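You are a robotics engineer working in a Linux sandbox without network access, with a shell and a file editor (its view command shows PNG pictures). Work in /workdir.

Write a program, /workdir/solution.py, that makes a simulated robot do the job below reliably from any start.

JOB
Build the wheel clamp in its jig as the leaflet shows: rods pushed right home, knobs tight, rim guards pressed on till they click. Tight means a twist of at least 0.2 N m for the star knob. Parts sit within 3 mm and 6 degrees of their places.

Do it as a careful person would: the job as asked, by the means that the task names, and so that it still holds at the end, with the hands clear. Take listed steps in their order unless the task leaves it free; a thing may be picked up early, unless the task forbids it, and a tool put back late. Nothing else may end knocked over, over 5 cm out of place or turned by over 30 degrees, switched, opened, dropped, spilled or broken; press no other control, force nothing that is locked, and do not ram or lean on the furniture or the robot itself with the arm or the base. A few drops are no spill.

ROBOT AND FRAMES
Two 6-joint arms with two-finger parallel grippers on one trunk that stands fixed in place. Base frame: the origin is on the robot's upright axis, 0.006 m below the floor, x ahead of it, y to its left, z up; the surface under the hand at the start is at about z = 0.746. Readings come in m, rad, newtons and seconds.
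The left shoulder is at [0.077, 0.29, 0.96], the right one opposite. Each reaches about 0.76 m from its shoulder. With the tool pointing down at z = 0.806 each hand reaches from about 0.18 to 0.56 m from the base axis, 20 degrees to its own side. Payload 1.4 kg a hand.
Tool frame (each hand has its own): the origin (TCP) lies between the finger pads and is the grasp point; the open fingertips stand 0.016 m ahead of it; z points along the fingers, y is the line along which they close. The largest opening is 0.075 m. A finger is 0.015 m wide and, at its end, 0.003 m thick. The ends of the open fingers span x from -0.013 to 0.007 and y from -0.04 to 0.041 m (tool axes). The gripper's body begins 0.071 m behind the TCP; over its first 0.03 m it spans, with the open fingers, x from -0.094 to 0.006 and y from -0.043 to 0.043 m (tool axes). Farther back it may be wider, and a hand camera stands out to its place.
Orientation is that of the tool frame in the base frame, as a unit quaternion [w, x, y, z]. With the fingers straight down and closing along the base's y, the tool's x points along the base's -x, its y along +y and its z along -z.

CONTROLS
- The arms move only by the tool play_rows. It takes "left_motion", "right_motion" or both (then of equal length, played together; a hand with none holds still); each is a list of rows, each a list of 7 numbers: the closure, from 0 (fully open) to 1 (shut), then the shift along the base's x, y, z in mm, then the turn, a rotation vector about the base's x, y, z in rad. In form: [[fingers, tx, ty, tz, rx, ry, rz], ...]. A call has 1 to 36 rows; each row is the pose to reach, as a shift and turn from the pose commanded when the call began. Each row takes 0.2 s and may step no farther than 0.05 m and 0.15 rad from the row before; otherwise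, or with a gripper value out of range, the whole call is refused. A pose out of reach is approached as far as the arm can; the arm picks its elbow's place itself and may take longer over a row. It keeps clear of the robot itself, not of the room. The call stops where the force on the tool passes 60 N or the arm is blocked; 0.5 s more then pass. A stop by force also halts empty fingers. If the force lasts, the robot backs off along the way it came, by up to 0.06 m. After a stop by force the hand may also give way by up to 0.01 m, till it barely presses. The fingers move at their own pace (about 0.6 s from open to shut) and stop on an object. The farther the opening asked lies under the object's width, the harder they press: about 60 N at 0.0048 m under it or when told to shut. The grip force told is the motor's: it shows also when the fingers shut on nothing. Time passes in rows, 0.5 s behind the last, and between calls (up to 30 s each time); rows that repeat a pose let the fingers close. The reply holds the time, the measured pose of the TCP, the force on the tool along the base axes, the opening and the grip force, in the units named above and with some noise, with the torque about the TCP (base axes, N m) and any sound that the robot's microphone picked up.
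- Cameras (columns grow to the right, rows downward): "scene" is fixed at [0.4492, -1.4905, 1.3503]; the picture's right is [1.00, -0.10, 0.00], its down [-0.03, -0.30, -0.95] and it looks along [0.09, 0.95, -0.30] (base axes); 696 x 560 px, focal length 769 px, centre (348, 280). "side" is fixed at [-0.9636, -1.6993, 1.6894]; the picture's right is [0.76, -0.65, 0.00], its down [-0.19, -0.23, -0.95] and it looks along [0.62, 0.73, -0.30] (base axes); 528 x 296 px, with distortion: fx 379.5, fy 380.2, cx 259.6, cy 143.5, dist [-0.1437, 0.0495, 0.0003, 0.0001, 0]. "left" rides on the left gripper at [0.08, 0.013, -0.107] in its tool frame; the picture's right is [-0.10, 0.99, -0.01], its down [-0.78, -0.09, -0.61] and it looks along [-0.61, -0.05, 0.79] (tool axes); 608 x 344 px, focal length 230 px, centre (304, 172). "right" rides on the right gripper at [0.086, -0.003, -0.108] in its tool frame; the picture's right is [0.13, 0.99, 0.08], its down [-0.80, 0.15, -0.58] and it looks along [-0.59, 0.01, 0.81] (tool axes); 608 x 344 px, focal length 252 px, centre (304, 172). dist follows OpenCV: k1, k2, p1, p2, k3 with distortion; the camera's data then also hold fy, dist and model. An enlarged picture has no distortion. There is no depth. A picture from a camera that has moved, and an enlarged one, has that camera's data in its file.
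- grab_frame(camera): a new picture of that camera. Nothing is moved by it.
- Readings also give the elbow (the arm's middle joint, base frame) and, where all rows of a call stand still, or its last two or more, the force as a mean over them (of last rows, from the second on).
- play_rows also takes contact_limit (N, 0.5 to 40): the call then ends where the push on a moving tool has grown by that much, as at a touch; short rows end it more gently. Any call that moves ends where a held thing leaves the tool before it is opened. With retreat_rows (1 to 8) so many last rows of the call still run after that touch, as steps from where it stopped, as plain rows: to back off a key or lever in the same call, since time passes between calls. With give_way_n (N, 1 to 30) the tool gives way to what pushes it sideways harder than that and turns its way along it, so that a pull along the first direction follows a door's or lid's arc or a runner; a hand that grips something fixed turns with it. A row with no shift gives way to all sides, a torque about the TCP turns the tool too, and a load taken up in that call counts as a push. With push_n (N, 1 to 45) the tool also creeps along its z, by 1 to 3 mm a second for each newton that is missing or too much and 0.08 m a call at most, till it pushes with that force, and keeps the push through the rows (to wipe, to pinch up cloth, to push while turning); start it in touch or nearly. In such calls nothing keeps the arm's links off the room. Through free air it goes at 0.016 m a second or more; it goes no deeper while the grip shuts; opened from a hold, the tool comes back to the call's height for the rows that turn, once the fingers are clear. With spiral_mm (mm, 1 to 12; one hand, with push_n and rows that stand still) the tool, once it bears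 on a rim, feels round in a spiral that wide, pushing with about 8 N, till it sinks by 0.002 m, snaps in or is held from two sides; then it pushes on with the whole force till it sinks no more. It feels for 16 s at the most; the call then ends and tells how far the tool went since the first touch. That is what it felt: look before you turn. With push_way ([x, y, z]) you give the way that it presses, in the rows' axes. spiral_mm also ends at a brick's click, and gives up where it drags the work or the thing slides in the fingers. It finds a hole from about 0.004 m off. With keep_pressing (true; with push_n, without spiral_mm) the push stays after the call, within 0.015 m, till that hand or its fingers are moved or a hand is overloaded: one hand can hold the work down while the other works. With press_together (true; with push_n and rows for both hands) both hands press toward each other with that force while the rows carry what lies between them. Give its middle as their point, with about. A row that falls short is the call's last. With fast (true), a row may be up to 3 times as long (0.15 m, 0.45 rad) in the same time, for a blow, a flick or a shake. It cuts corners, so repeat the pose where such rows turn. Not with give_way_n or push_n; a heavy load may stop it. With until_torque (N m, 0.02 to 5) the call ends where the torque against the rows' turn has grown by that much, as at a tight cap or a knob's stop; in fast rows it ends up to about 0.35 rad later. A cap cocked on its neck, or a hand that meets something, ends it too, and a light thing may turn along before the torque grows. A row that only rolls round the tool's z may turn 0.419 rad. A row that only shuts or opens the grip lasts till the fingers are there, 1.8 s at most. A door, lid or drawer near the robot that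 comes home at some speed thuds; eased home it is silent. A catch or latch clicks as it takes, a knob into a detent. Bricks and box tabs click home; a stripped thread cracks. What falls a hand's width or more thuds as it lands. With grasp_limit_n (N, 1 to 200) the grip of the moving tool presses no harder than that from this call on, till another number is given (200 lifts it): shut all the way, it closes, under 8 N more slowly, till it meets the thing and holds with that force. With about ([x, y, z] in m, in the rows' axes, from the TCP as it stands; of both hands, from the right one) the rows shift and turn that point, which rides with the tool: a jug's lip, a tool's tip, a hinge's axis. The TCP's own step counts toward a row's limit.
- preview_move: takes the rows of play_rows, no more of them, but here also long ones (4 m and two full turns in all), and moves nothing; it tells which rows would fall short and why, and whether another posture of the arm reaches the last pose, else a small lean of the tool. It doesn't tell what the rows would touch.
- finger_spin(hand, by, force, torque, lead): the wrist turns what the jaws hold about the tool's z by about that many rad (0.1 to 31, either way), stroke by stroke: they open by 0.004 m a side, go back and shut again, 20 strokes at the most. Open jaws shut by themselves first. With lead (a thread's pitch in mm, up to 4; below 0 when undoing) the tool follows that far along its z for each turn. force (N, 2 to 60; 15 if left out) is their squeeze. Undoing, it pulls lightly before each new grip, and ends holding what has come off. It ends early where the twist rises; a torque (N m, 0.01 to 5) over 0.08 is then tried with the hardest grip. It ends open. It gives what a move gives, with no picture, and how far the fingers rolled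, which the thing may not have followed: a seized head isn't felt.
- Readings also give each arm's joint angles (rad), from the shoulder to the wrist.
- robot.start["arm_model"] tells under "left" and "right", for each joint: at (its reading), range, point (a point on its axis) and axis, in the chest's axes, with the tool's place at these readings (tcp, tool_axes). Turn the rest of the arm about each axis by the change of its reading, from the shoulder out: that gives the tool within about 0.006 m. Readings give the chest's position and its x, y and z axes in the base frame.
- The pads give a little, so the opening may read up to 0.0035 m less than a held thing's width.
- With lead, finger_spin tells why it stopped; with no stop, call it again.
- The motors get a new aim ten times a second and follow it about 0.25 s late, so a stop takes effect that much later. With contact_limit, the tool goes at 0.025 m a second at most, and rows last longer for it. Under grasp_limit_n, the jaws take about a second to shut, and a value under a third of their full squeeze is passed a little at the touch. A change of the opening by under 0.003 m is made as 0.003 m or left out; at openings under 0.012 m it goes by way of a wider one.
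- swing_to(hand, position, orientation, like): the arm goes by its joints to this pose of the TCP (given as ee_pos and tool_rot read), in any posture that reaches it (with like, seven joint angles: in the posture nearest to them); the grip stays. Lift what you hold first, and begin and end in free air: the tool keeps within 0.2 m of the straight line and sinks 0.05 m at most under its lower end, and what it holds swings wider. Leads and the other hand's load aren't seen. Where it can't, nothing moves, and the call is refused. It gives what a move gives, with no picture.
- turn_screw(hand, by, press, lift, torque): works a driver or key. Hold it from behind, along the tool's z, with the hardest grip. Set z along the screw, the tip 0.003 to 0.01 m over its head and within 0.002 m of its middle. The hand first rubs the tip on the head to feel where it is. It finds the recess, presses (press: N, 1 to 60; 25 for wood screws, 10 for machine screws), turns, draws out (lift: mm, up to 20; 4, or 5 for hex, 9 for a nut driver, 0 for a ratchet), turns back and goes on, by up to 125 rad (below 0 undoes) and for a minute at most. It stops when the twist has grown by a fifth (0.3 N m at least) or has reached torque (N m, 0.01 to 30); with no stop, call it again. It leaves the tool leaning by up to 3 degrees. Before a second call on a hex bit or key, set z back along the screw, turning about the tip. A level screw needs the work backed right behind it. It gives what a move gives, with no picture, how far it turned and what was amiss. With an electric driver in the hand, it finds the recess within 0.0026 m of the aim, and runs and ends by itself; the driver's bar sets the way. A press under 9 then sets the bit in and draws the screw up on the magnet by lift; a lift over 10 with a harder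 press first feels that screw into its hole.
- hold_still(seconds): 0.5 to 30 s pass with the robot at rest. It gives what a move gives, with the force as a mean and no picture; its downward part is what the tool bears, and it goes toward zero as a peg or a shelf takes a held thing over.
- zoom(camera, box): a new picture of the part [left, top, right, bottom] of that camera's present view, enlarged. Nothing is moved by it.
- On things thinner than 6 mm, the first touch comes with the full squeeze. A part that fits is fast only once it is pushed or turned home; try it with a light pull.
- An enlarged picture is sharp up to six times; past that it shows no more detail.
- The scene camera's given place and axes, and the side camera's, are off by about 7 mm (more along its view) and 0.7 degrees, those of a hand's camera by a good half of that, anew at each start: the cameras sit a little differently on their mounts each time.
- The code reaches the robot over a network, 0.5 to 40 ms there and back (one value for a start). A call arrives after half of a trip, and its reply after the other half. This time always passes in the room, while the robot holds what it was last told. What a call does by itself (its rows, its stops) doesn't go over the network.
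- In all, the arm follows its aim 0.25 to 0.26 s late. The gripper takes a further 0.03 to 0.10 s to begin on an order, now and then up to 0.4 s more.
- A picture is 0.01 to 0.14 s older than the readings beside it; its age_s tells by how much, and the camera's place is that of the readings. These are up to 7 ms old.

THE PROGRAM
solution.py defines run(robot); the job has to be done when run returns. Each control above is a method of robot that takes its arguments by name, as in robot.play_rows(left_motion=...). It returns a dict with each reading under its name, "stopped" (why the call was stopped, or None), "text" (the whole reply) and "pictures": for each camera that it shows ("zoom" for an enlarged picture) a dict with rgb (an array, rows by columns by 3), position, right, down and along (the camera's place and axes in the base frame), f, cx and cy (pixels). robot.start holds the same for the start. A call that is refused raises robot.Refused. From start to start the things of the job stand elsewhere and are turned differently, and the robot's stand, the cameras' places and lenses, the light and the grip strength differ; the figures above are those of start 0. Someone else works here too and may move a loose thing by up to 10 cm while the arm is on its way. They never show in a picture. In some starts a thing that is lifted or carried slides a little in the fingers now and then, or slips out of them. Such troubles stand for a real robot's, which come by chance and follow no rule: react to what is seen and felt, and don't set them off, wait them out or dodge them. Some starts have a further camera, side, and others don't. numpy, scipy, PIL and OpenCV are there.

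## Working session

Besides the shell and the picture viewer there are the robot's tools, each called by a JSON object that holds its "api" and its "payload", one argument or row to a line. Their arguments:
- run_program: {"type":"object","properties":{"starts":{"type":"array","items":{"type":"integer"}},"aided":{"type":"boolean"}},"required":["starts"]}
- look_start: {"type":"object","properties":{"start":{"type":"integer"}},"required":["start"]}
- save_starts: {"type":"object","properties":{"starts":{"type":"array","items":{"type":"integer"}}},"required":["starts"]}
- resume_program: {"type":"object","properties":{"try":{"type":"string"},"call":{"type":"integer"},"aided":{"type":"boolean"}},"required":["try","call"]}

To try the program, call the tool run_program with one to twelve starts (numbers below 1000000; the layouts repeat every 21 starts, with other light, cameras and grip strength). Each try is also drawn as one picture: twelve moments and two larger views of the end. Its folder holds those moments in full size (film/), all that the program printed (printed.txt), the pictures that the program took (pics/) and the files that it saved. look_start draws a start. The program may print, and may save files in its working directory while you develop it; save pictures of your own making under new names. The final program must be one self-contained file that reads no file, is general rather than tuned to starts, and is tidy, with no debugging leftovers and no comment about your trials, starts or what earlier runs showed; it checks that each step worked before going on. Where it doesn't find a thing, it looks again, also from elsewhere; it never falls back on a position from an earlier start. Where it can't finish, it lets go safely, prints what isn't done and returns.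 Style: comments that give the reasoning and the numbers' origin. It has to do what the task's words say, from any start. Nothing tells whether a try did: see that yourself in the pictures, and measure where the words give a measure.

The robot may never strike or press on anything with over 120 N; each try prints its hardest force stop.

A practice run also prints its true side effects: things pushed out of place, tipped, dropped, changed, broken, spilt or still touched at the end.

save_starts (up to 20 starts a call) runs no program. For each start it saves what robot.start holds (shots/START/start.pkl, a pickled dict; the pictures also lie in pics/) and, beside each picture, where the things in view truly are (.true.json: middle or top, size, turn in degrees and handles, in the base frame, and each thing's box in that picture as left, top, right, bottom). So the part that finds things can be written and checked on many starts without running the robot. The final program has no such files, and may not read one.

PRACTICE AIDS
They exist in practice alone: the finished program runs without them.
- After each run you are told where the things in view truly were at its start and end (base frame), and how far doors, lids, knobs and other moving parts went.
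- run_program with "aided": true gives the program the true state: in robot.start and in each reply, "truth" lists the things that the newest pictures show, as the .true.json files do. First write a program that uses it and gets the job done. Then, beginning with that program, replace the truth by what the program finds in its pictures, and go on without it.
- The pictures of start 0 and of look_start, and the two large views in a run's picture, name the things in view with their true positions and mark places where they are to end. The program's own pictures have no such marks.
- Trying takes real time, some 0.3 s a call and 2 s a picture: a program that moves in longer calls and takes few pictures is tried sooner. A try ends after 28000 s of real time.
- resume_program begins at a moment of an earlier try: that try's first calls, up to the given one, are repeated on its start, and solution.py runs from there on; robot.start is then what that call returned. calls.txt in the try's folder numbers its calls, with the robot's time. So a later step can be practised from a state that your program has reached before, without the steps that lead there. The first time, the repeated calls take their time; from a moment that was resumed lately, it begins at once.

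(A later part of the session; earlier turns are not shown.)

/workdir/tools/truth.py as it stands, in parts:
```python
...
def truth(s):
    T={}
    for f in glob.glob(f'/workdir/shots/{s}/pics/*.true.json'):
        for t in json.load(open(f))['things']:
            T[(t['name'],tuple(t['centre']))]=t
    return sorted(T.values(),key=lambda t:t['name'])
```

```bash
cd /workdir && cat src/10_geom.py src/30_fit.py
```

```text
import itertools
import math

import cv2
import numpy as np
from scipy.optimize import least_squares
from scipy.spatial import ConvexHull
from scipy.spatial.transform import Rotation

# ---------------------------------------------------------------------------------------------
# Geometry. Lengths are in mm and angles in rad throughout; poses are 4 x 4 matrices.
# ---------------------------------------------------------------------------------------------

DEG = math.pi / 180
EX, EY, EZ = np.eye(3)


def norm(v):
    return float(np.linalg.norm(v))


def unit(v):
    v = np.asarray(v, float)
    return v / np.maximum(np.linalg.norm(v, axis=-1, keepdims=True), 1e-12)


def rot(vector):
    return cv2.Rodrigues(np.array(vector, float))[0]


def rotvec(matrix):
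    return Rotation.from_matrix(matrix).as_rotvec()


def pose(rotation=None, position=(0, 0, 0)):
    T = np.eye(4)
    if rotation is not None:
        T[:3, :3] = rotation
    T[:3, 3] = position
    return T


def inv(T):
    return pose(T[:3, :3].T, -T[:3, :3].T @ T[:3, 3])


def apply(T, points):
    return np.asarray(points, float) @ T[:3, :3].T + T[:3, 3]


def shifted(T, shift):
    return pose(T[:3, :3], T[:3, 3] + shift)


def turned(T, vector, about=None):
    """T turned by a rotation vector about a point (its own origin by default)."""
    about = T[:3, 3] if about is None else about
    R = rot(vector)
    return pose(R @ T[:3, :3], about + R @ (T[:3, 3] - about))


def nudged(T, twist):
    return pose(rot(twist[3:]) @ T[:3, :3], T[:3, 3] + twist[:3])


def twist_to(A, B):
    """The shift and turn for which nudged(A, twist) is B."""
    return np.concatenate([B[:3, 3] - A[:3, 3], rotvec(B[:3, :3] @ A[:3, :3].T)])


def angle(a, b):
    return math.atan2(norm(np.cross(a, b)), float(np.dot(a, b)))


def arc(a, b):
    """The shortest rotation vector that turns direction a into direction b."""
    axis = np.cross(a, b)
    if norm(axis) < 1e-9:
        axis = np.cross(a, EX if abs(a[0]) < 0.9 else EY)
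    return unit(axis) * angle(a, b)


def heading(v):
    return math.atan2(v[1], v[0])


def nearest_rotation(matrix):
    u, _, vt = np.linalg.svd(matrix)
    return u @ vt


def circle(radius, z=0.0, n=36):
    a = np.arange(n) * 2 * math.pi / n
    return np.stack([radius * np.cos(a), radius * np.sin(a), np.full(n, float(z))], 1)


def rectangle(half_x, half_y, z=0.0):
    return np.array([[half_x, -half_y, z], [half_x, half_y, z],
                     [-half_x, half_y, z], [-half_x, -half_y, z]], float)


class Hull:
    """A convex solid, as its corners and its face planes (normal . x + offset <= 0 inside)."""

    def __init__(self, points, planes=None):
        self.points = np.asarray(points, float).reshape(-1, 3)
        if planes is None:
            planes = np.unique(ConvexHull(self.points).equations.round(4), axis=0)
        self.planes = planes
        self.centre = self.points.mean(0)
        self.radius = math.sqrt(((self.points - self.centre) ** 2).sum(1).max())

    def moved(self, T, grow=0.0):
        normals = self.planes[:, :3] @ T[:3, :3].T
        offsets = self.planes[:, 3] - normals @ T[:3, 3] - grow
        hull = Hull(apply(T, self.points), np.column_stack([normals, offsets]))
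        hull.radius += 2 * max(grow, 0)
        return hull


def hidden(eye, points, hulls):
    """Which points lie behind one of the hulls; a point on a hull's own surface is not hidden."""
    rays = points - eye
    lengths = np.linalg.norm(rays, axis=1)
    out = np.zeros(len(points), bool)
    if not hulls or not len(points):
        return out
    centres = np.array([h.centre for h in hulls]) - eye
    radii = np.array([h.radius for h in hulls])[:, None]
    along = centres @ (rays / lengths[:, None]).T
    near = ((centres ** 2).sum(1)[:, None] - along ** 2 < radii ** 2) & (along - radii < lengths)
    for k in np.flatnonzero(near.any(1)):
        chosen = np.flatnonzero(near[k] & ~out)
        planes = hulls[k].planes
        slope = rays[chosen] @ planes[:, :3].T + 1e-12
        t = -(planes[:, :3] @ eye + planes[:, 3] + 0.1) / slope
        enter = np.where(slope < 0, t, 0).max(1, initial=0)
        leave = np.where(slope > 0, t, 1).min(1, initial=1)
        out[chosen] = enter < leave
    return out


class Shape:
    """A rigid thing: the edges that a camera can see of it, and convex solids that fill it."""

    def __init__(self):
        self.pieces = []
        self.hulls = []

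    def add_edges(self, a, b, face_a, face_b, outline_only=False):
        flag = np.full((len(a), 1), float(outline_only))
        self.pieces.append(np.hstack([a, b, np.broadcast_to(face_a, a.shape),
                                      np.broadcast_to(face_b, a.shape), flag]))

    def mark(self, ring, normal):
        """A closed line drawn on a face: a hole's rim or the border of a painted patch."""
        self.add_edges(ring, np.roll(ring, -1, 0), normal, normal)

    def loft(self, rings, round_=False, soft=(), solid=True):
        """A body through a stack of counter-clockwise rings. The sides of a round body, and the
        rings listed in soft, show only where they form the outline."""
        rings = np.asarray(rings, float)
        ahead = np.roll(rings, -1, 1)
        sides = unit(np.cross(ahead[1:] - rings[:-1], rings[1:] - ahead[:-1]))
        up = unit(np.cross(rings[0] - rings[0].mean(0), ahead[0] - rings[0].mean(0)).sum(0))
        faces = [-up, *sides, up]
        for j, ring in enumerate(rings):
            self.add_edges(ring, ahead[j], faces[j], faces[j + 1], j in soft)
        for j, side in enumerate(sides):
            if (rings[j + 1] - rings[j]).mean(0) @ up > 0.3:
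                self.add_edges(rings[j], rings[j + 1], np.roll(side, 1, 0), side, round_)
                if solid:
                    self.hulls.append(Hull(rings[j:j + 2]))

    def lathe(self, profile, T=np.eye(4), n=36, soft=()):
        self.loft([apply(T, circle(r, z, n)) for r, z in profile], round_=n > 8, soft=soft)

    def finish(self, scale=1.0):
        """Scale the shape and cut its edges into pieces short enough to be culled one by one."""
        edges = np.vstack(self.pieces)
        count = np.ceil(np.linalg.norm(edges[:, 3:6] - edges[:, :3], axis=1) / 5).astype(int)
        self.index = np.repeat(np.arange(len(edges)), count)
        self.part = np.concatenate([np.arange(c) for c in count])[:, None]
        self.count = count[self.index][:, None]
        edges = edges[self.index]
        self.step = (edges[:, 3:6] - edges[:, :3]) / self.count * scale
        self.start = edges[:, :3] * scale + self.part * self.step
        self.face_a, self.face_b = edges[:, 6:9], edges[:, 9:12]
        self.outline_only = edges[:, 12] > 0
        self.hulls = [Hull(h.points * scale, h.planes * [1, 1, 1, scale]) for h in self.hulls]
        self.corners = np.vstack([h.points for h in self.hulls] or [self.start])
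        return self


# ---------------------------------------------------------------------------------------------
# Fitting shapes to pictures. Colours and light change, edges do not, so a thing's pose is found
# by laying its projected edges onto the picture's edges.
# ---------------------------------------------------------------------------------------------

EDGE_BINS = 12
EDGE_HALF = 2.5  # grey levels per pixel at which an edge counts half: just above the grain


class View:
    """One picture, with the camera's pose T and the solids of the hand that block its sight."""

    def __init__(self, rgb, f, cx, cy, T, blockers=()):
        self.rgb, self.f, self.T = rgb, f, T
        self.centre = np.array([cx, cy]) - 0.5
        self.size = np.array(rgb.shape[1::-1])
        self.blockers = list(blockers)  # in the camera's own frame
        self.cache = {}

    @property
    def eye(self):
        return self.T[:3, 3]

    def project(self, points):
        local = apply(inv(self.T), points)
        return self.centre + self.f * local[..., :2] / np.maximum(local[..., 2:], 1.0)

    def ray(self, pixels):
        flat = (np.asarray(pixels, float) - self.centre) / self.f
        return unit(np.concatenate([flat, np.ones_like(flat[..., :1])], -1)) @ self.T[:3, :3].T

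    def at_height(self, pixels, z):
        rays = self.ray(pixels)
        return self.eye + rays * (z - self.eye[2]) / np.minimum(rays[..., 2:], -1e-3)

    def inside(self, pixels, border=3):
        return ((pixels >= border) & (pixels < self.size - 1 - border)).all(-1)

    def sees(self, points, others=()):
        points = np.asarray(points, float).reshape(-1, 3)
        seen = self.inside(self.project(points))
        seen[seen] = ~hidden(np.zeros(3), apply(inv(self.T), points[seen]), self.blockers)
        seen[seen] = ~hidden(self.eye, points[seen], list(others))
        return seen

    def tensor(self, level):
        """The colour structure tensor (xx, xy, yy) of the picture, halved `level` times."""
        if ('tensor', level) not in self.cache:
            image = self.rgb.astype(np.float32)
            for _ in range(level):
                image = cv2.resize(image, None, fx=0.5, fy=0.5, interpolation=cv2.INTER_AREA)
            image = cv2.GaussianBlur(image, (0, 0), 0.6 if level else 0.8)
            gx = cv2.Sobel(image, cv2.CV_32F, 1, 0, scale=1 / 8)
            gy = cv2.Sobel(image, cv2.CV_32F, 0, 1, scale=1 / 8)
            self.cache['tensor', level] = np.dstack(
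                [(a * b) @ np.full(3, 1 / 3, np.float32) for a, b in ((gx, gx), (gx, gy), (gy, gy))])
        return self.cache['tensor', level]

    def responses(self, level):
        """For each edge direction, a map of how clearly (0 to 1) such an edge runs there."""
        if ('responses', level) not in self.cache:
            maps = []
            for a in np.arange(EDGE_BINS) * math.pi / EDGE_BINS:
                clear = edge_strength(self.tensor(level), math.cos(a), math.sin(a))[1]
                maps.append(cv2.GaussianBlur(clear, (0, 0), 0.8))
            self.cache['responses', level] = np.array(maps)
        return self.cache['responses', level]


def edge_strength(tensor, nx, ny):
    """The gradient across an edge with this normal, and how clear and well aligned it is."""
    xx, xy, yy = tensor[..., 0], tensor[..., 1], tensor[..., 2]
    across = np.maximum(xx * (nx * nx) + xy * (2 * nx * ny) + yy * (ny * ny), 0)
    along = np.sqrt(np.maximum(xx + yy - across, 0))
    across = np.sqrt(across)
    aligned = np.maximum(across - 1.5 * along, 0)
    return across, aligned ** 2 / (across * aligned + EDGE_HALF ** 2)


def edge_samples(shape, T, view, others=(), most=400, spacing=2.5):
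    """Points spread over the shape's visible edges: where they lie on the shape, their pixels,
    the edges' normals in the picture, and the index of each one's piece of edge."""
    M = inv(view.T) @ T
    eye = inv(M)[:3, 3]
    sight = eye - shape.start
    front_a = (sight * shape.face_a).sum(1) > 0
    front_b = (sight * shape.face_b).sum(1) > 0
    index = np.flatnonzero(np.where(shape.outline_only, front_a != front_b, front_a | front_b))
    a = apply(M, shape.start[index])
    b = a + shape.step[index] @ M[:3, :3].T
    pa, pb = (view.centre + view.f * c[:, :2] / np.maximum(c[:, 2:], 1.0) for c in (a, b))
    keep = (a[:, 2] > 20) & (view.inside(pa) | view.inside(pb))
    index, pa, run = index[keep], pa[keep], (pb - pa)[keep]
    ends = np.concatenate([[0], np.cumsum(np.linalg.norm(run, axis=1))])
    spacing = max(spacing, ends[-1] / most)
    at = np.arange(spacing / 2, ends[-1], spacing)
    k = np.searchsorted(ends, at) - 1
    t = ((at - ends[k]) / (ends[k + 1] - ends[k]))[:, None]
    points = shape.start[index[k]] + t * shape.step[index[k]]
    world = apply(T, points)
    seen = ~hidden(eye, points, shape.hulls)
    seen[seen] = view.sees(world[seen], others)
    normals = unit(run[k][seen][:, ::-1] * [1, -1])
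    return points[seen], view.project(world[seen]), normals, index[k][seen]


def edge_candidates(view, pixels, normals, reach, level):
    """Edges met along each normal within `reach` pixels of that level: their offsets in
    full-size pixels, and their clearness."""
    size = 2 ** level
    steps = np.arange(-reach - 1, reach + 2)
    at = (pixels[:, None] + 0.5) / size - 0.5 + steps[:, None] * normals[:, None]
    tensor = cv2.remap(view.tensor(level), at.astype(np.float32), None, cv2.INTER_LINEAR,
                       borderMode=cv2.BORDER_REPLICATE)
    across, clear = edge_strength(tensor, normals[:, :1], normals[:, 1:])
    left, mid, right = across[:, :-2], across[:, 1:-1], across[:, 2:]
    # The cameras sharpen, which leaves a weak echo beside every strong edge.
    strongest = cv2.dilate(across, np.ones((1, 7), np.uint8))[:, 1:-1]
    peak = (mid > left) & (mid >= right) & (mid > 0.25 * strongest)
    fine = np.clip(0.5 * (left - right) / np.minimum(left - 2 * mid + right, -1e-6), -0.5, 0.5)
    return (steps[1:-1] + fine) * size, clear[:, 1:-1] * peak


def shift_scores(view, pixels, normals, reach, level):
    """The mean edge response of a template for every shift within `reach` pixels of that level."""
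    maps = view.responses(level)
    bins = np.round(np.arctan2(normals[:, 1], normals[:, 0]) * EDGE_BINS / math.pi).astype(int)
    at = np.round((pixels + 0.5) / 2 ** level - 0.5).astype(int)
    total = np.zeros((2 * reach + 1, 2 * reach + 1), np.float32)
    for (x, y), b in zip(at.tolist(), (bins % EDGE_BINS).tolist()):
        top, left = max(reach - y, 0), max(reach - x, 0)
        patch = maps[b, y - reach + top:y + reach + 1, x - reach + left:x + reach + 1]
        total[top:top + patch.shape[0], left:left + patch.shape[1]] += patch
    return total / max(len(at), 1)


def spread(shift, turn, axes=np.eye(3)):
    """The information matrix of a pose known to these standard deviations along the given axes."""
    info = np.zeros((6, 6))
    info[:3, :3] = axes @ np.diag(np.ones(3) / np.square(shift)) @ axes.T
    info[3:, 3:] = axes @ np.diag(np.ones(3) / np.square(turn)) @ axes.T
    return info


class Fit:
    """A fitted pose T, the share of its edges that were found (score), how many edge points
    were in sight (count), and the information matrix that the pictures give on the pose."""

    def __init__(self, T, score=0.0, count=0, info=np.zeros((6, 6))):
        self.T, self.score, self.count, self.info = T, score, count, info


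# Stages of a fit: picture level, and the first and last width (pixels) of the matching window.
STAGES = ((2, 2.5, 1.2), (1, 2.2, 1.0), (0, 2.0, 1.0), (0, 1.0, 0.7))


def refine(shape, T, views, prior, others=(), level=1, believed=None, most=400):
    """Pull a pose onto the edges in the views, from coarse (`level`) to fine.
    `prior` is the information matrix that ties it to the pose `believed`."""
    believed = T if believed is None else believed
    fit = Fit(T)
    for level, wide, narrow in STAGES[2 - level:]:
        size, found = 2 ** level, []
        for view in views:
            points, pixels, normals, _ = edge_samples(shape, T, view, others, most)
            if len(points) < 6:
                continue
            arm = points @ T[:3, :3].T
            local = apply(inv(view.T), arm + T[:3, 3])
            slope = np.column_stack([normals, -(normals * local[:, :2]).sum(1) / local[:, 2]])
            slope = (slope * view.f / local[:, 2:]) @ view.T[:3, :3].T
            found.append((np.hstack([slope, np.cross(arm, slope)]),
                          *edge_candidates(view, pixels, normals, int(3 * wide), level)))
        if not found:
            return Fit(T)
        jacobian, offsets, clear = (np.vstack(column) for column in zip(*found))
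        # Neighbouring points err alike, so all together count as some 30 points of 0.4 pixels.
        trust = min(1.0, 30 / len(offsets)) / (0.4 * size) ** 2
        start, step = twist_to(believed, T), np.zeros(6)
        for width in np.geomspace(wide, narrow, 10) * size:
            miss = offsets - (jacobian @ step)[:, None]
            likely = clear * np.exp(-0.5 * (miss / width) ** 2)
            total = likely.sum(1)
            target = (likely * offsets).sum(1) / (total + 1e-9)
            weighted = jacobian.T * (trust * total / (total + 0.15))
            info = weighted @ jacobian
            step = np.linalg.solve(info + prior, weighted @ target - prior @ start)
        T = nudged(T, step)
        miss = offsets - (jacobian @ step)[:, None]
        score = (clear * np.exp(-0.5 * (miss / size) ** 2)).max(1).mean()
        fit = Fit(T, float(score), len(offsets), info)
    return fit


def slide(shape, T, view, reach, level, others=(), peaks=1):
    """Slide a pose across the line of sight, by up to `reach` mm, to where its edges match best.
    Returns (score, pose) for the best few places."""
    _, pixels, normals, _ = edge_samples(shape, T, view, others, most=200)
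    if len(pixels) < 6:
        return []
    depth = max(apply(inv(view.T), T[:3, 3])[2], 60)
    pixel = depth / view.f * 2 ** level
    cells = int(np.clip(reach / pixel, 1, 80))
    scores = shift_scores(view, pixels, normals, cells, level)
    ys, xs = np.nonzero(scores >= cv2.dilate(scores, np.ones((5, 5), np.uint8)))
    best = np.argsort(-scores[ys, xs])[:peaks]
    return [(float(scores[y, x]), shifted(T, view.T[:3, :2] @ [x - cells, y - cells] * pixel))
            for y, x in zip(ys[best], xs[best])]
```

```bash
cd /workdir && cat exp/lib0.py tools/dev.py tools/shapes_p.py tools/measure.py tools/truth.py tools/vw.py
```

```text
import numpy as np, pickle, time, cv2
from scipy.spatial.transform import Rotation as Rot
np.set_printoptions(suppress=True)
def rv(v): return cv2.Rodrigues(np.asarray(v,float))[0]
def vr(R): return Rot.from_matrix(R).as_rotvec()
def q2R(q): return Rot.from_quat([q[1],q[2],q[3],q[0]]).as_matrix()
def R2q(R):
    q=Rot.from_matrix(R).as_quat(); return [q[3],q[0],q[1],q[2]]
DOWN=np.diag([-1.,1,-1])
def ori(yaw=0,tilt=0,roll=0):
    yaw,tilt,roll=np.radians([yaw,tilt,roll])
    return rv([0,0,yaw])@rv([0,-tilt,0])@rv([0,0,roll])@DOWN
class Arm:
    def __init__(s,robot,side):
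        s.robot=robot; s.side=side; s.read(robot.start); s.cp=s.p.copy(); s.cR=s.R.copy(); s.g=0.; s.log=[]
    def read(s,r):
        s.r=r; k=s.side
        s.p=np.array(r[k+'_ee_pos']); s.R=q2R(r[k+'_tool_rot']); s.q=np.array(r[k+'_joint angles']); s.F=np.array(r[k+'_force'])
    def go(s,p=None,R=None,g=None,step=0.04,hold=0,**kw):
        p=s.cp if p is None else np.array(p,float); R=s.cR if R is None else R
        if g is not None: s.g=g
        d=p-s.cp; w=vr(R@s.cR.T)
        n=max(1,int(np.ceil(max(np.linalg.norm(d)/step,np.linalg.norm(w)/0.13))))
        rows=[[s.g,*(d*1000*k/n),*(w*k/n)] for k in list(range(1,n+1))+[n]*hold]
        rows=[[float(x) for x in r] for r in rows]
        t=time.time()
        r=s.robot.play_rows(**{s.side+'_motion':rows},**kw)
        s.cp,s.cR=p,R; s.read(r)
        print(s.side,'t%.1f'%r['clock'],'cmd',np.round(p*1e3,1),'err',np.round((s.p-p)*1e3,1),np.round(np.degrees(vr(s.R@R.T)),2),'F',s.F,'q',s.q,r['stopped'],list(r['pictures']),'%.1fs'%(time.time()-t))
        return r
    def pic(s,box=None,tag=''):
        r=s.robot.grab_frame(camera=s.side) if box is None else s.robot.zoom(camera=s.side,box=box)
        P=dict(list(r['pictures'].values())[0]); P.update(q=s.q,p=s.p,R=s.R,tag=tag,side=s.side,truth=r.get('truth'),box=box,gap=s.r[s.side+'_finger_gap'])
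        s.log.append(P); return P
LIM=np.array([[-2.5,2.5],[-1.536,2.059],[0.30,3.054],[-1.536,1.536],[-1.536,1.536],[-2.059,2.059]])
def ik(side,p,R):
    W=p+R@[-0.044,0,-0.1666]-[0.06,0.3 if side=='left' else -0.3,0.96]
    psi=np.arctan2(W[1],W[0]); M=rv([0,0,-psi])@R@DOWN
    a5=-np.arcsin(np.clip(M[1,2],-1,1)); a6=np.arctan2(M[1,0],M[1,1]); phi=np.pi+np.arctan2(M[0,2],M[2,2])
    r=np.hypot(W[0],W[1])-0.02-0.0738*np.sin(phi); z=W[2]-0.0738*np.cos(phi)
    c=(r*r+z*z-0.264**2-0.2522**2)/(2*0.264*0.2522)
    if abs(c)>1: return None
    e=np.arccos(c); q2=np.arctan2(r,z)-np.arctan2(0.2522*np.sin(e),0.264+0.2522*c); q3=e+0.2398
    return np.array([psi,q2,q3,phi-q2-q3,a5,a6])
def fk(side,q,frames=False):
    psi,q2,q3,q4,a5,a6=q; phi=q2+q3+q4; f=q2+q3-0.2398
    Z=rv([0,0,psi]); b=np.array([0.06,0.3 if side=='left' else -0.3,0.96])
    P2=b+Z@[0.02,0,0]; P3=P2+Z@[0.264*np.sin(q2),0,0.264*np.cos(q2)]; P4=P3+Z@[0.2522*np.sin(f),0,0.2522*np.cos(f)]
    W=P4+Z@[0.0738*np.sin(phi),0,0.0738*np.cos(phi)]
    R4=Z@rv([0,phi-np.pi,0]); R=R4@rv([a5,0,0])@rv([0,0,a6])@DOWN
    p=W-R@[-0.044,0,-0.1666]
    if frames: return p,R,[b,P2,P3,P4,W,W],[Z[:,2],Z[:,1],Z[:,1],Z[:,1],R4[:,0],-R[:,2]]
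    return p,R
def ok(side,p,R,m=0.05):
    q=ik(side,np.array(p,float),R)
    return q is not None and (q>LIM[:,0]+m).all() and (q<LIM[:,1]-m).all()
def pathok(side,p0,R0,p1,R1):
    w=vr(R1@R0.T)
    return all(ok(side,p0+(p1-p0)*t,rv(w*t)@R0,0.02) for t in np.linspace(0.1,1,10))
import sys,glob,pickle,time; sys.path.insert(0,'/workdir/tools')
for _f in sorted(glob.glob('/workdir/src/*.py')): exec(compile(open(_f).read(),_f,'exec'))
from vw import mont
np.set_printoptions(suppress=True,precision=2,linewidth=170)
def overlay(view,items,others=(),k=1,im=None):
    im=cv2.resize(view.rgb,None,fx=k,fy=k,interpolation=cv2.INTER_CUBIC) if im is None else im
    for j,(sh,T) in enumerate(items):
        _,px,_,_=edge_samples(sh,T,view,others,most=900,spacing=4/k)
        for x,y in np.round((px+.5)*k-.5).astype(int): im[y,x]=[(255,0,255),(255,255,0),(0,255,255)][j%3]
    return im
# parametric shapes for offline measuring (start-0 scale)
def jig_p(p):
    s=Shape()
    s.hulls.append(Hull([rectangle(p['px'],p['py'],z)+[0,p['pc'],0] for z in (0,p['pz']-0.3)]))
    if p.get('_plate'): s.loft([rectangle(p['px'],p['py'],z)+[0,p['pc'],0] for z in (1,p['pz']-1)],soft=(0,1),round_=True,solid=False)
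    for y,w in ((p['yo'],p['wo']),(0,p['wb']),(p['yk'],p['wk'])):
        at=np.array([0,y,0]); t=p['t']; L=p['L']
        s.hulls.append(Hull([rectangle(L,w,z)+at for z in (0,p['fz'])]))
        s.mark(rectangle(p['cl'],w-p['cw'],p['fz']+p['cdz'])+at,EZ)
        for k,(d,h) in enumerate(((p['Le'],w+p['ew']),(w,L))*2):
            sec=np.array([(d,p['pz'] if k%2==0 else p['fz']),(d+t,p['pz']),(d+t,p['top']),(d+p['cx'],p['top']),(d,p['top']-p['cz'])])
            s.loft([np.array([(a,e,b) for a,b in sec])@rot(EZ*k*math.pi/2).T+at for e in (h,-h)])
    for x in (-1,1):
        for y in (p['b1'],p['b2']):
            s.lathe([(p['br'],p['pz']),(p['br'],p['bz']-p['bc']),(p['br']-p['bc'],p['bz'])],pose(rot(EZ*p['ba']/5),(x*p['bx'],y,0)),n=6)
    return s
JIG=dict(px=66,py=155,pc=1,pz=7,yo=-124,yk=124,wo=17,wb=25.4,wk=18.3,t=5.5,L=55.5,Le=55.5,fz=29.5,cl=49.5,cw=1.5,ew=0,top=35.5,cx=2.5,cz=2.5,b1=-62,b2=62,bx=56,br=4.6,bz=10,bc=0.6,ba=0)
SIDE=rot(EX*math.pi/2)
def body(s,p):
    b=0.4
    s.loft([rectangle(p['L'],p['w'],z) for z in (0,p['h'])])
def bores(s,p,sides):
    for x in (-1,1):
        for y in sides: s.mark(circle(p['R'])@SIDE.T+[x*p['bx'],y*p['w'],p['bz']],y*EY)
def ears(s,p):
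    for k in (0,1):
        R=rot(EZ*k*math.pi); o=[(p['L'],p['e0']),(p['x1'],p['e1']),(p['x2'],p['e2'])]
        o=[(x,-y) for x,y in o]+[(p['x3'],0)]+o[::-1]
        s.loft([np.array([(x,y,z) for x,y in o])@R.T for z in (p['ez'],p['et'])])
        s.mark((circle(p['hr'],p['et'])+[p['hx'],0,0])@R.T,EZ)
def stud(s,p): s.lathe([(p['sr'],p['h']),(p['sr'],p['st']-p['sc']),(p['sr2'],p['st'])],n=24)
def end_p(p):
    s=Shape(); body(s,p); bores(s,p,(-1,)); ears(s,p)
    for x in (-1,1): s.lathe([(p['cr'],0),(p['cr'],p['ch'])],pose(SIDE.T,(x*p['bx'],p['w'],p['bz'])))
    return s
END=dict(L=54,w=16.7,h=29.7,R=7.3,bx=37,bz=16,e0=15.5,x1=80,e1=12.5,x2=86,e2=7,x3=88,ez=7.5,et=29.6,hr=4.8,hx=74,cr=7.5,ch=2.5)
def slider_p(p):
    s=Shape(); body(s,p); bores(s,p,(-1,1)); ears(s,p); stud(s,p); return s
SLIDER=dict({k:v for k,v in END.items() if k[0]!='c'},sr=3.6,st=43,sc=0.7,sr2=3)
def carriage_p(p):
    s=Shape(); body(s,p); bores(s,p,(-1,1)); stud(s,p)
    for x in (-1,1): s.lathe([(p['kr'],p['h']),(p['kr'],p['kt']-p['kc']),(p['kr']-p['kc'],p['kt'])],pose(None,(x*p['kx'],0,0)))
    return s
CARRIAGE=dict(L=54,w=25,h=29.7,R=7.3,bx=37,bz=16,sr=3.6,st=43,sc=0.7,sr2=3,kr=6.3,kt=34.5,kc=0.8,kx=37)
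def claw_p(p):
    s=Shape(); s.lathe([(p['r0'],0),(p['r1'],p['z1']),(p['r1'],p['z2']),(p['r2'],p['z2']),(p['r2'],p['z3']-p['c3']),(p['r2']-p['c3'],p['z3']),(p['r3'],p['z3']),(p['r3'],p['z4']-p['c4']),(p['r3']-p['c4'],p['z4']),(p['r4'],p['z4']),(p['r4'],p['z5']),(p['r5'],p['z6'])]); return s
CLAW=dict(r0=3.8,r1=4.6,z1=1,z2=16,r2=10,z3=20,c3=.7,r3=7.6,z4=49.5,c4=.8,r4=4.5,z5=60,r5=3.5,z6=61.2)
def knob_p(p):
    s=Shape(); s.lathe([(p['r0'],0),(p['r0'],p['z1'])]); a=np.arange(72)*2*math.pi/72
    r=p['r']+p['a1']*np.cos(6*a)+p['a2']*np.cos(12*a)
    s.loft([circle(r,p['z1'],72),circle(r,p['z2'],72),circle(r*(1-p['c']/16),p['z3'],72)],round_=True,soft=(1,),solid=False)
    s.hulls.append(Hull([circle(r.min()-.3,p['z1'],12),circle(r.min()-.3,p['z2'],12),circle(r.min()-2.5,p['z3'],12)]))
    for k in range(3): s.hulls.append(Hull([rectangle(r.max()-1.6,2.8,z)@rot(EZ*k*math.pi/3).T for z in (p['z1'],p['z2'])]))
    return s
KNOB=dict(r0=8.3,z1=13.5,r=15.8,a1=1.5,a2=0.2,z2=26,z3=28.5,c=2)
def guard_p(p):
    s=Shape(); s.lathe([(p['r']-.5,0),(p['r'],.5),(p['r'],p['z1']),(p['r2'],p['z2']),(p['r3'],p['z3']),(p['r4'],p['z4'])],soft=(1,)); s.mark(circle(p['rb']),-EZ); return s
GUARD=dict(r=8.8,z1=13.5,r2=6.3,z2=16.3,r3=8.5,z3=19.5,r4=7.3,z4=21.2,rb=5.3)
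def rod_p(p):
    s=Shape(); s.lathe([(p['r0'],0),(p['r'],p['z']),(p['r'],100)]); return s
ROD=dict(r0=4.3,r=6.4,z=3.5)
JIG=dict(px=66.00, py=155.00, pc=1.00, pz=5.16, yo=-121.93, yk=122.18, wo=17.10, wb=25.53, wk=17.17, t=6.34, L=53.00, Le=54.22, fz=30.3, cdz=0.1, cl=46.64, cw=0.8, ew=-0.06, top=35.48, cx=2.07, cz=2.3, b1=-63.88, b2=60.91, bx=55.99, br=5.45, bz=8.34, bc=0.35, ba=0.03)
JIG=dict(px=66.00, py=155.00, pc=1.00, pz=5.22, yo=-121.76, yk=121.96, wo=17.16, wb=25.59, wk=17.23, t=6.26, L=52.94, Le=54.20, fz=29.24, cdz=0.43, cl=46.58, cw=0.35, ew=-0.13, top=35.48, cx=1.98, cz=2.77, b1=-63.81, b2=61.05, bx=55.87, br=5.43, bz=8.32, bc=0.35, ba=0.0)
END=dict(L=53.5, w=16.6, h=29.19, R=7.14, bx=37.40, bz=15.04, e0=15.6, x1=82, e1=11.93, x2=88.3, e2=5.54, x3=88.31, ez=9, et=29, hr=4.92, hx=73.20, cr=8.36, ch=2.67)
SLIDER=dict({k:v for k,v in END.items() if k[0]!='c'},sr=3.3,st=43,sc=0.6,sr2=2.7)
CARRIAGE=dict(L=53.69, w=25.12, h=29, R=6.95, bx=37.28, bz=15.33, sr=3.3, st=42.59, sc=0.6, sr2=2.7, kr=6.2, kt=36.99, kc=0.7, kx=42.06)
CLAW=dict(r0=3.8,r1=4.55,z1=1.2,z2=18,r2=10.3,z3=22.8,c3=.6,r3=7.9,z4=50,c4=.8,r4=4.6,z5=59.4,r5=3.8,z6=61)
def guard_p(p):
    s=Shape(); s.lathe([(p['r']-.4,0),(p['r'],.4),(p['r'],p['z1']),(p['r2'],p['z2']),(p['r2'],p['z2b']),(p['r3'],p['z3']),(p['r4'],p['z4'])],soft=(1,)); s.mark(circle(p['rb']),-EZ); return s
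GUARD=dict(r=8.83, z1=13.89, r2=6.5, z2=15.9, z2b=17.2,r3=8.35, z3=19.40, r4=7.45, z4=21.42, rb=5.30)
def fing_p(p):
    s=Shape()
    for sg in (1,-1):
        rings=[]
        for z,xb,t,t2 in ((p['z0'],p['xb0'],p['t0'],p['u0']),(p['z1'],p['xb1'],p['t1'],p['u1']),(p['z2'],p['xb2'],p['t2'],p['t2']*.8)):
            xa=p['xa']+p['xs']*(16-z)/70; y=p.get('_gap',75)/2+p['y0']+p['ys']*(16-z)/70
            r=np.array([(xa,y,z),(xa,y+t,z),(xb,y+t2,z),(xb,y,z)])*[1,sg,1]; rings.append(r[::sg])
        s.loft(rings,soft=(0,1))
    return s
FING=dict(z0=-52,z1=-14,z2=16,xb0=-80,xb1=-42,xb2=-5,t0=24,t1=8.5,t2=2.5,u0=12,u1=5,xa=5,xs=0,y0=0,ys=2)
def holder_p(p):
    s=Shape(); s.loft([rectangle(p['px'],p['py'],z) for z in (0,p['pz'])])
    s.loft([rectangle(p['bw'],p['bl'],z)+[p['bx'],0,0] for z in (p['pz'],p['bz'])])
    for k in (-1.5,-.5,.5,1.5): s.mark(circle(p['hr'],p['bz'])+[p['bx'],k*p['pitch'],0],EZ)
    return s
HOLDER=dict(px=45,py=93,pz=7.4,bw=15,bl=86,bx=22,bz=27,hr=5.2,pitch=46)
def rack_p(p):
    s=Shape(); s.loft([rectangle(p['sw'],p['y']-p['w'],z) for z in (0,p['sz'])])
    for k in (-1,1):
        s.loft([rectangle(p['l'],p['w'],z)+[0,k*p['y'],0] for z in (0,p['h'])])
        for x in (-p['x2'],-p['x1'],p['x1'],p['x2']): s.loft([rectangle(p['t'],p['w'],z)+[x,k*p['y'],0] for z in (p['h'],p['top'])])
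    return s
RACK=dict(sw=8,sz=4,y=95,w=7,l=42,h=13,x1=15,x2=32,t=1.6,top=19)
from dev import *
exec(open('/workdir/tools/shapes_p.py').read())
log=pickle.load(open('/workdir/runs/006_start0/log.pkl','rb')); PO=pickle.load(open('/workdir/runs/006_start0/poses.pkl','rb'))
def mkview(i):
    P=log[i]; Tt=pose(P['R'],P['p']*1e3); Tc=pose(nearest_rotation(np.array([P['right'],P['down'],P['along']]).T),P['position']*1e3)
    bl=[Hull([(x,s*y,z) for x,y,z in [(8,35,18),(8,43,18),(-8,35,18),(-8,43,18),(8,35,-60),(8,62,-60),(-75,35,-60),(-75,62,-60)]]).moved(inv(Tc)@Tt,6) for s in (-1,1)]
    return View(P['rgb'],P['f'],P['cx'],P['cy'],pose(PO[i][0],PO[i][1]*1e3),bl)
def views(tag): return [mkview(i) for i,P in enumerate(log) if P['tag']==tag and P['box'] is not None]
def measure(fn,p,T0,V,fixed=(),its=8,sig=1.0,lv=1):
    p=dict(p); keys=[k for k in p if k not in fixed and k[0]!='_']; sh=fn(p).finish()
    Ts=[slide(sh,T0,v,10,2)[0][1] for v in V]
    A=sum(np.eye(3)-np.outer(unit(T[:3,3]-v.eye),unit(T[:3,3]-v.eye)) for T,v in zip(Ts,V))
    b=sum((np.eye(3)-np.outer(unit(T[:3,3]-v.eye),unit(T[:3,3]-v.eye)))@T[:3,3] for T,v in zip(Ts,V)); T0=pose(T0[:3,:3],np.linalg.solve(A,b))
    pr=spread(sig,0.6*DEG)
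    Ts=[refine(sh,T,[v],pr,level=2,believed=T0).T for T,v in zip(Ts,V)]
    for it in range(its):
        level=lv if it<3 else 0; wide=2.5 if it<5 else 1.3
        sh=fn(p).finish(); E0=np.vstack(sh.pieces)[:,:6]; dE=[(np.vstack(fn({**p,k:p[k]+.01}).pieces)[:,:6]-E0)/.01 for k in keys]
        n=len(keys); JJ=[];OO=[];CC=[]; PR=np.zeros((n+6*len(V),)*2); PR[:n,:n]=np.eye(n)*2; st=np.zeros(len(PR))
        for j,(T,v) in enumerate(zip(Ts,V)):
            pts,px,nm,ix=edge_samples(sh,T,v,most=1500); e=sh.index[ix]
            t=(np.linalg.norm(pts-E0[e,:3],axis=1)/np.linalg.norm(E0[e,3:]-E0[e,:3],axis=1))[:,None]
            arm=pts@T[:3,:3].T; lo=apply(inv(v.T),arm+T[:3,3]); sl=(np.c_[nm,-(nm*lo[:,:2]).sum(1)/lo[:,2]]*v.f/lo[:,2:])@v.T[:3,:3].T
            J=np.zeros((len(pts),len(PR))); J[:,n+6*j:n+6*j+6]=np.c_[sl,np.cross(arm,sl)]
            for k,d in enumerate(dE): J[:,k]=(((d[e,:3]*(1-t)+d[e,3:]*t)@T[:3,:3].T)*sl).sum(1)
            o,c=edge_candidates(v,px,nm,int(3*wide),level); JJ.append(J);OO.append(o);CC.append(c)
            PR[n+6*j:n+6*j+6,n+6*j:n+6*j+6]=pr; st[n+6*j:n+6*j+6]=twist_to(T0,T)
        J,O,C=map(np.vstack,(JJ,OO,CC)); x=np.zeros(len(PR))
        for w in np.geomspace(wide,0.8,15)*2**level:
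            m=O-(J@x)[:,None]; l=C*np.exp(-.5*(m/w)**2); tot=l.sum(1); tg=(l*O).sum(1)/(tot+1e-9); W=J.T*(tot/(tot+.15))
            x=np.linalg.solve(W@J+PR,W@tg-PR@st)
        for k,d in zip(keys,x): p[k]+=d
        for k in p:
            if k in('bc','kc','sc','c3','c4'): p[k]=max(p[k],.35)
        Ts=[nudged(T,x[n+6*j:n+6*j+6]) for j,T in enumerate(Ts)]
        T0=nudged(T0,np.median([twist_to(T0,T) for T in Ts],0))
    print(fn.__name__,'score %.2f'%(C*np.exp(-.5*m**2)).max(1).mean(),' '.join('%s=%.2f,'%kv for kv in p.items()),'\n at',T0[:3,3],rotvec(T0[:3,:3])/DEG,'sd',np.std([twist_to(T0,T) for T in Ts],0)*[1,1,1,57,57,57])
    sh=fn(p).finish()
    return p,[overlay(v,[(sh,T)])[::-1,::-1] for T,v in zip(Ts,V)],Ts
def P(x,y,z,yaw): return pose(rot(EZ*yaw*DEG),(x,y,z))
import json,glob,numpy as np
def truth(s):
    T={}
    for f in glob.glob(f'/workdir/shots/{s}/pics/*.true.json'):
        for t in json.load(open(f))['things']:
            T[(t['name'],tuple(t['centre']))]=t
    return sorted(T.values(),key=lambda t:t['name'])
import cv2,numpy as np,pickle
def mont(ims,cols,out='/workdir/v/a.png',sc=1,labels=None):
    ims=[cv2.resize(i,None,fx=sc,fy=sc,interpolation=cv2.INTER_AREA if sc<1 else cv2.INTER_CUBIC) if sc!=1 else i for i in ims]
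    ims=[np.dstack([i]*3) if i.ndim==2 else i for i in ims]
    h=max(i.shape[0] for i in ims); w=max(i.shape[1] for i in ims); rows=(len(ims)+cols-1)//cols
    M=np.zeros((rows*h,cols*w,3),np.uint8)
    for k,i in enumerate(ims):
        y,x=(k//cols)*h,(k%cols)*w; M[y:y+i.shape[0],x:x+i.shape[1]]=i
        if labels is not None: cv2.putText(M,str(labels[k]),(x+3,y+12),0,0.42,(255,255,0),1)
    cv2.imwrite(out,M[...,::-1])
```

View /workdir/start0/pics/000_scene.png

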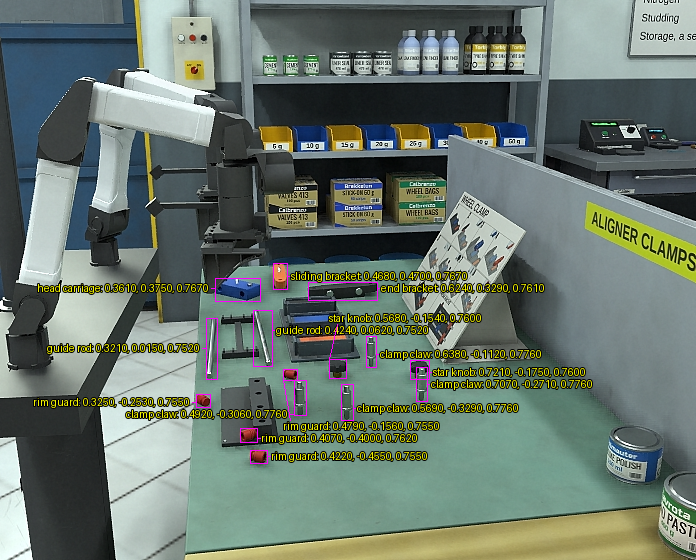

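```bash
cd /workdir && cat tools/kinfit.py tools/fingfit.py; python3 -c "
import sys; sys.path.insert(0,'tools')
from truth import truth
for t in truth(0): print(t)
"; ls v | head -50; ls runs/006_start0 runs/005_start0
```

```text
import sys; sys.path.insert(0,'/workdir/tools')
from sfm import *
from scipy.optimize import least_squares
np.set_printoptions(suppress=True,precision=2,linewidth=170)
def gravity(side,q):
    p,R,pts,ax=fk(side,q,True)
    ms=[((pts[1]+pts[2])/2,1.4,1),((pts[2]+pts[3])/2,1.0,2),((pts[3]+pts[4])/2,0.5,3),(pts[4]+R[:,2]*0.02,0.4,4),(pts[4]+R[:,2]*0.08,0.7,5)]
    return np.array([sum(np.cross(c-pts[j],[0,0,-9.8*m])@ax[j] for c,m,k in ms if k>=j) for j in range(6)])
for s in (0,5,6):
  d=f'runs/005_start{s}'; log=pickle.load(open(d+'/log.pkl','rb')); R,C,X,cnt,R0,C0=pickle.load(open(d+'/sfm.pkl','rb'))
  for side in('right','left'):
    I=[i for i,P in enumerate(log) if P['side']==side and cnt[i]>=50]
    Q=[ik(side,log[i]['p'],log[i]['R']) for i in I]; G=[gravity(side,q) for q in Q]
    Rc=ortho(sum(log[i]['R'].T@R0[i] for i in I)); pc=np.mean([log[i]['R'].T@(C0[i]-log[i]['p']) for i in I],0)
    def res(x,act):
        y=np.zeros(25); y[act]=x; out=[]
        for i,q,g in zip(I,Q,G):
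            p0,T0=fk(side,q); p,T=fk(side,q+y[7:13]+y[19:25]*g*0.1)
            T=T@rv(y[13:16]); p=p+T@y[16:19]
            dR=T@T0.T; c=p+dR@(C0[i]-p0); r=dR@R0[i]
            Gs=rv(y[0:3]); cc=Gs@(C[i]-[.4,0,1])*(1+y[6])+[.4,0,1]+y[3:6]
            out.append(np.r_[(c-cc)*1e3,np.degrees(vr(r@(Gs@R[i]).T))*8])
        return np.r_[np.ravel(out),x*10]
    print(s,side,len(I))
    for name,act in (('tool',list(range(7))+list(range(13,19))),('tool+off',list(range(19))),('tool+flex',list(range(7))+list(range(13,25))),('all',list(range(25)))):
        o=least_squares(res,np.zeros(len(act)),args=(act,),loss='soft_l1'); r=o.fun[:len(I)*6].reshape(-1,6); y=np.zeros(25); y[act]=o.x
        print('  %-9s'%name,'pos %.2f rot %.2f'%(np.median(np.linalg.norm(r[:,:3],axis=1)),np.median(np.linalg.norm(r[:,3:],axis=1))/8),'sc %.3f'%y[6],'G',np.degrees(y[:3]),'off',np.degrees(y[7:13]),'tool',np.degrees(y[13:16]),y[16:19]*1e3,'flex',np.degrees(y[20:24])*.1)
from dev import *
def fing_p(p,gap):
    s=Shape()
    for sg in (1,-1):
        def wire(pts):
            w=(np.array(pts)+[0,gap/2,0])*[1,sg,1]; s.add_edges(w[:-1],w[1:],EX,EX)
        xa=lambda z: p['xa']+p['xs']*(16-z)/70
        wire([(xa(15),p['t0'],15),(xa(p['z1']),p['t1'],p['z1']),(xa(p['z2']),p['t2'],p['z2'])]+[(xa(-52),p['t3'],-52)])
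        wire([(p['xb0'],p['f0'],15.5),(p['xb1'],p['f1'],p['zf1']),(-40,p['f2'],p['zf2'])])
        wire([(xa(16)-1.5,p['g0'],16),(p['xb0']+1,p['g0'],16)])
        wire([(xa(16),.3,p['zt']),(xa(16),p['t0']-.3,p['zt'])])
    return s
p=dict(xa=5,xs=0,t0=2.2,z1=-13,t1=6.5,z2=-48,t2=22,t3=22,i0=0.1,i1=2,xb0=-5,xb1=-18,zf1=0,zf2=-24,f0=0,f1=.5,f2=1.5,g0=0,zt=16)
groups=[]
for s in (0,21,42):
    log=pickle.load(open(f'../runs/007_start{s}/log.pkl','rb'))
    for side in ('right','left'):
        g=[]
        for Q in log:
            if Q['side']==side and Q['gap']>0.01:
                g.append((View(Q['rgb'],Q['f'],Q['cx'],Q['cy'],inv(pose(Q['R'],Q['p']*1e3))@pose(nearest_rotation(np.array([Q['right'],Q['down'],Q['along']]).T),Q['position']*1e3)),Q['gap']*1e3))
        for v,_ in g: v.T=g[0][0].T
        groups.append(g)
groups+=[[(View(*a),75)] for a in pickle.load(open('../v/fv.pkl','rb'))]
pr=spread(4,0.4*DEG); I=np.eye(4); Ts=[]
sh=fing_p(p,75).finish()
for g in groups:
    v=g[0][0]; lv=1
    c=[slide(sh,shifted(I,unit(-v.eye)*d),v,14,lv)[0] for d in range(-15,16,3)]; T=max(c,key=lambda a:a[0])[1]
    Ts.append(refine(sh,T,[v],pr,level=1,believed=I).T)
keys=[k for k in p if k!='zf1']; n=len(keys)
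for it in range(14):
    level=1 if it<4 else 0; wide=2.5 if it<7 else 1.3; PR=np.zeros((n+6*len(groups),)*2); PR[:n,:n]=np.eye(n)*.3; st=np.zeros(len(PR)); JJ=[];OO=[];CC=[]; cache={}; G=[]
    for j,(T,g) in enumerate(zip(Ts,groups)):
        for v,gap in g:
            if gap not in cache:
                sh=fing_p(p,gap).finish(); E0=np.vstack(sh.pieces)[:,:6]; cache[gap]=sh,E0,[(np.vstack(fing_p({**p,k:p[k]+.01},gap).pieces)[:,:6]-E0)/.01 for k in keys]
            sh,E0,dE=cache[gap]
            pts,px,nm,ix=edge_samples(sh,T,v,most=300); e=sh.index[ix]
            t=(np.linalg.norm(pts-E0[e,:3],axis=1)/np.linalg.norm(E0[e,3:]-E0[e,:3],axis=1))[:,None]
            arm=pts@T[:3,:3].T; lo=apply(inv(v.T),arm+T[:3,3]); sl=(np.c_[nm,-(nm*lo[:,:2]).sum(1)/lo[:,2]]*v.f/lo[:,2:])@v.T[:3,:3].T
            J=np.zeros((len(pts),len(PR))); J[:,n+6*j:n+6*j+6]=np.c_[sl,np.cross(arm,sl)]
            for k,d in enumerate(dE): J[:,k]=(((d[e,:3]*(1-t)+d[e,3:]*t)@T[:3,:3].T)*sl).sum(1)
            o,c=edge_candidates(v,px,nm,int(3*wide),level); JJ.append(J);OO.append(o);CC.append(c); G+=[j]*len(o)
        PR[n+6*j:n+6*j+6,n+6*j:n+6*j+6]=pr; st[n+6*j:n+6*j+6]=twist_to(I,T)
    J,O,C=map(np.vstack,(JJ,OO,CC)); x=np.zeros(len(PR))
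    for w in np.geomspace(wide,0.8,10)*2**level:
        m=O-(J@x)[:,None]; l=C*np.exp(-.5*(m/w)**2); tot=l.sum(1); tg=(l*O).sum(1)/(tot+1e-9); W=J.T*(tot/(tot+.15))*.3
        x=np.linalg.solve(W@J+PR,W@tg-PR@st)
    for k,d in zip(keys,x): p[k]+=d
    Ts=[nudged(T,x[n+6*j:n+6*j+6]) for j,T in enumerate(Ts)]
sc=(C*np.exp(-.5*m**2)).max(1); print(np.bincount(G,sc)/np.bincount(G))
print(' '.join('%s=%.2f,'%kv for kv in p.items())); E=np.array([twist_to(I,T) for T in Ts])*[1,1,1,57,57,57]; print(E.mean(0),E.std(0),np.abs(E).max(0)); print(E[[0,7,1,6,2,47,3,46]])
mont([overlay(v,[(fing_p(p,gap).finish(),Ts[j])]) for j in (1,4) for v,gap in groups[j]],2)
{'name': 'clamp claw', 'centre': [0.492, -0.306, 0.776], 'size': [0.02, 0.02, 0.061], 'yaw': -147.0, 'tilt': 0, 'foot_top_z': [0.746, 0.807], 'box': [63, 187, 92, 214]}
{'name': 'clamp claw', 'centre': [0.569, -0.329, 0.776], 'size': [0.02, 0.02, 0.061], 'yaw': 156.0, 'tilt': 0, 'foot_top_z': [0.746, 0.807], 'box': [82, 215, 107, 241]}
{'name': 'clamp claw', 'centre': [0.707, -0.271, 0.776], 'size': [0.02, 0.02, 0.061], 'yaw': 81.0, 'tilt': 0, 'foot_top_z': [0.746, 0.807]}
{'name': 'clamp claw', 'centre': [0.638, -0.112, 0.776], 'size': [0.02, 0.02, 0.061], 'yaw': 62.0, 'tilt': 0, 'foot_top_z': [0.746, 0.807]}
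{'name': 'end bracket', 'centre': [0.624, 0.329, 0.761], 'size': [0.036, 0.176, 0.03], 'yaw': 100.0, 'tilt': 0, 'foot_top_z': [0.746, 0.775]}
{'name': 'guide rod', 'centre': [0.321, 0.015, 0.752], 'size': [0.013, 0.013, 0.316], 'yaw': -178.0, 'tilt': 90, 'foot_top_z': [0.746, 0.758], 'box': [113, 58, 337, 102]}
{'name': 'guide rod', 'centre': [0.424, 0.062, 0.752], 'size': [0.013, 0.013, 0.316], 'yaw': -175.0, 'tilt': 90, 'foot_top_z': [0.746, 0.758], 'box': [180, 120, 368, 161]}
{'name': 'head carriage', 'centre': [0.361, 0.375, 0.767], 'size': [0.05, 0.108, 0.043], 'yaw': -129.0, 'tilt': 0, 'foot_top_z': [0.746, 0.788], 'box': [437, 31, 545, 126]}
{'name': 'rim guard', 'centre': [0.479, -0.156, 0.755], 'size': [0.018, 0.018, 0.021], 'yaw': 150.0, 'tilt': 90, 'foot_top_z': [0.746, 0.763], 'box': [153, 173, 165, 187]}
{'name': 'rim guard', 'centre': [0.325, -0.253, 0.755], 'size': [0.018, 0.018, 0.021], 'yaw': -50.0, 'tilt': 90, 'foot_top_z': [0.746, 0.763], 'box': [31, 96, 52, 115]}
{'name': 'rim guard', 'centre': [0.422, -0.455, 0.755], 'size': [0.018, 0.018, 0.021], 'yaw': 158.0, 'tilt': 90, 'foot_top_z': [0.746, 0.763]}
{'name': 'rim guard', 'centre': [0.407, -0.4, 0.762], 'size': [0.018, 0.018, 0.021], 'yaw': 31.0, 'tilt': 90, 'foot_top_z': [0.753, 0.771], 'box': [0, 159, 9, 170]}
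{'name': 'sliding bracket', 'centre': [0.468, 0.47, 0.767], 'size': [0.033, 0.176, 0.043], 'yaw': 1.0, 'tilt': 0, 'foot_top_z': [0.746, 0.788], 'box': [463, 125, 590, 159]}
{'name': 'star knob', 'centre': [0.568, -0.154, 0.76], 'size': [0.035, 0.031, 0.029], 'yaw': -154.0, 'tilt': 0, 'foot_top_z': [0.746, 0.774]}
{'name': 'star knob', 'centre': [0.721, -0.175, 0.76], 'size': [0.035, 0.031, 0.029], 'yaw': -150.0, 'tilt': 0, 'foot_top_z': [0.746, 0.774]}
a.png
b.png
fv.pkl
runs/005_start0:
calls.txt
film
film.png
log.pkl
pics
printed.txt
sfm.pkl
solution.py

runs/006_start0:
calls.txt
film
film.png
log.pkl
pics
poses.pkl
printed.txt
solution.py
```

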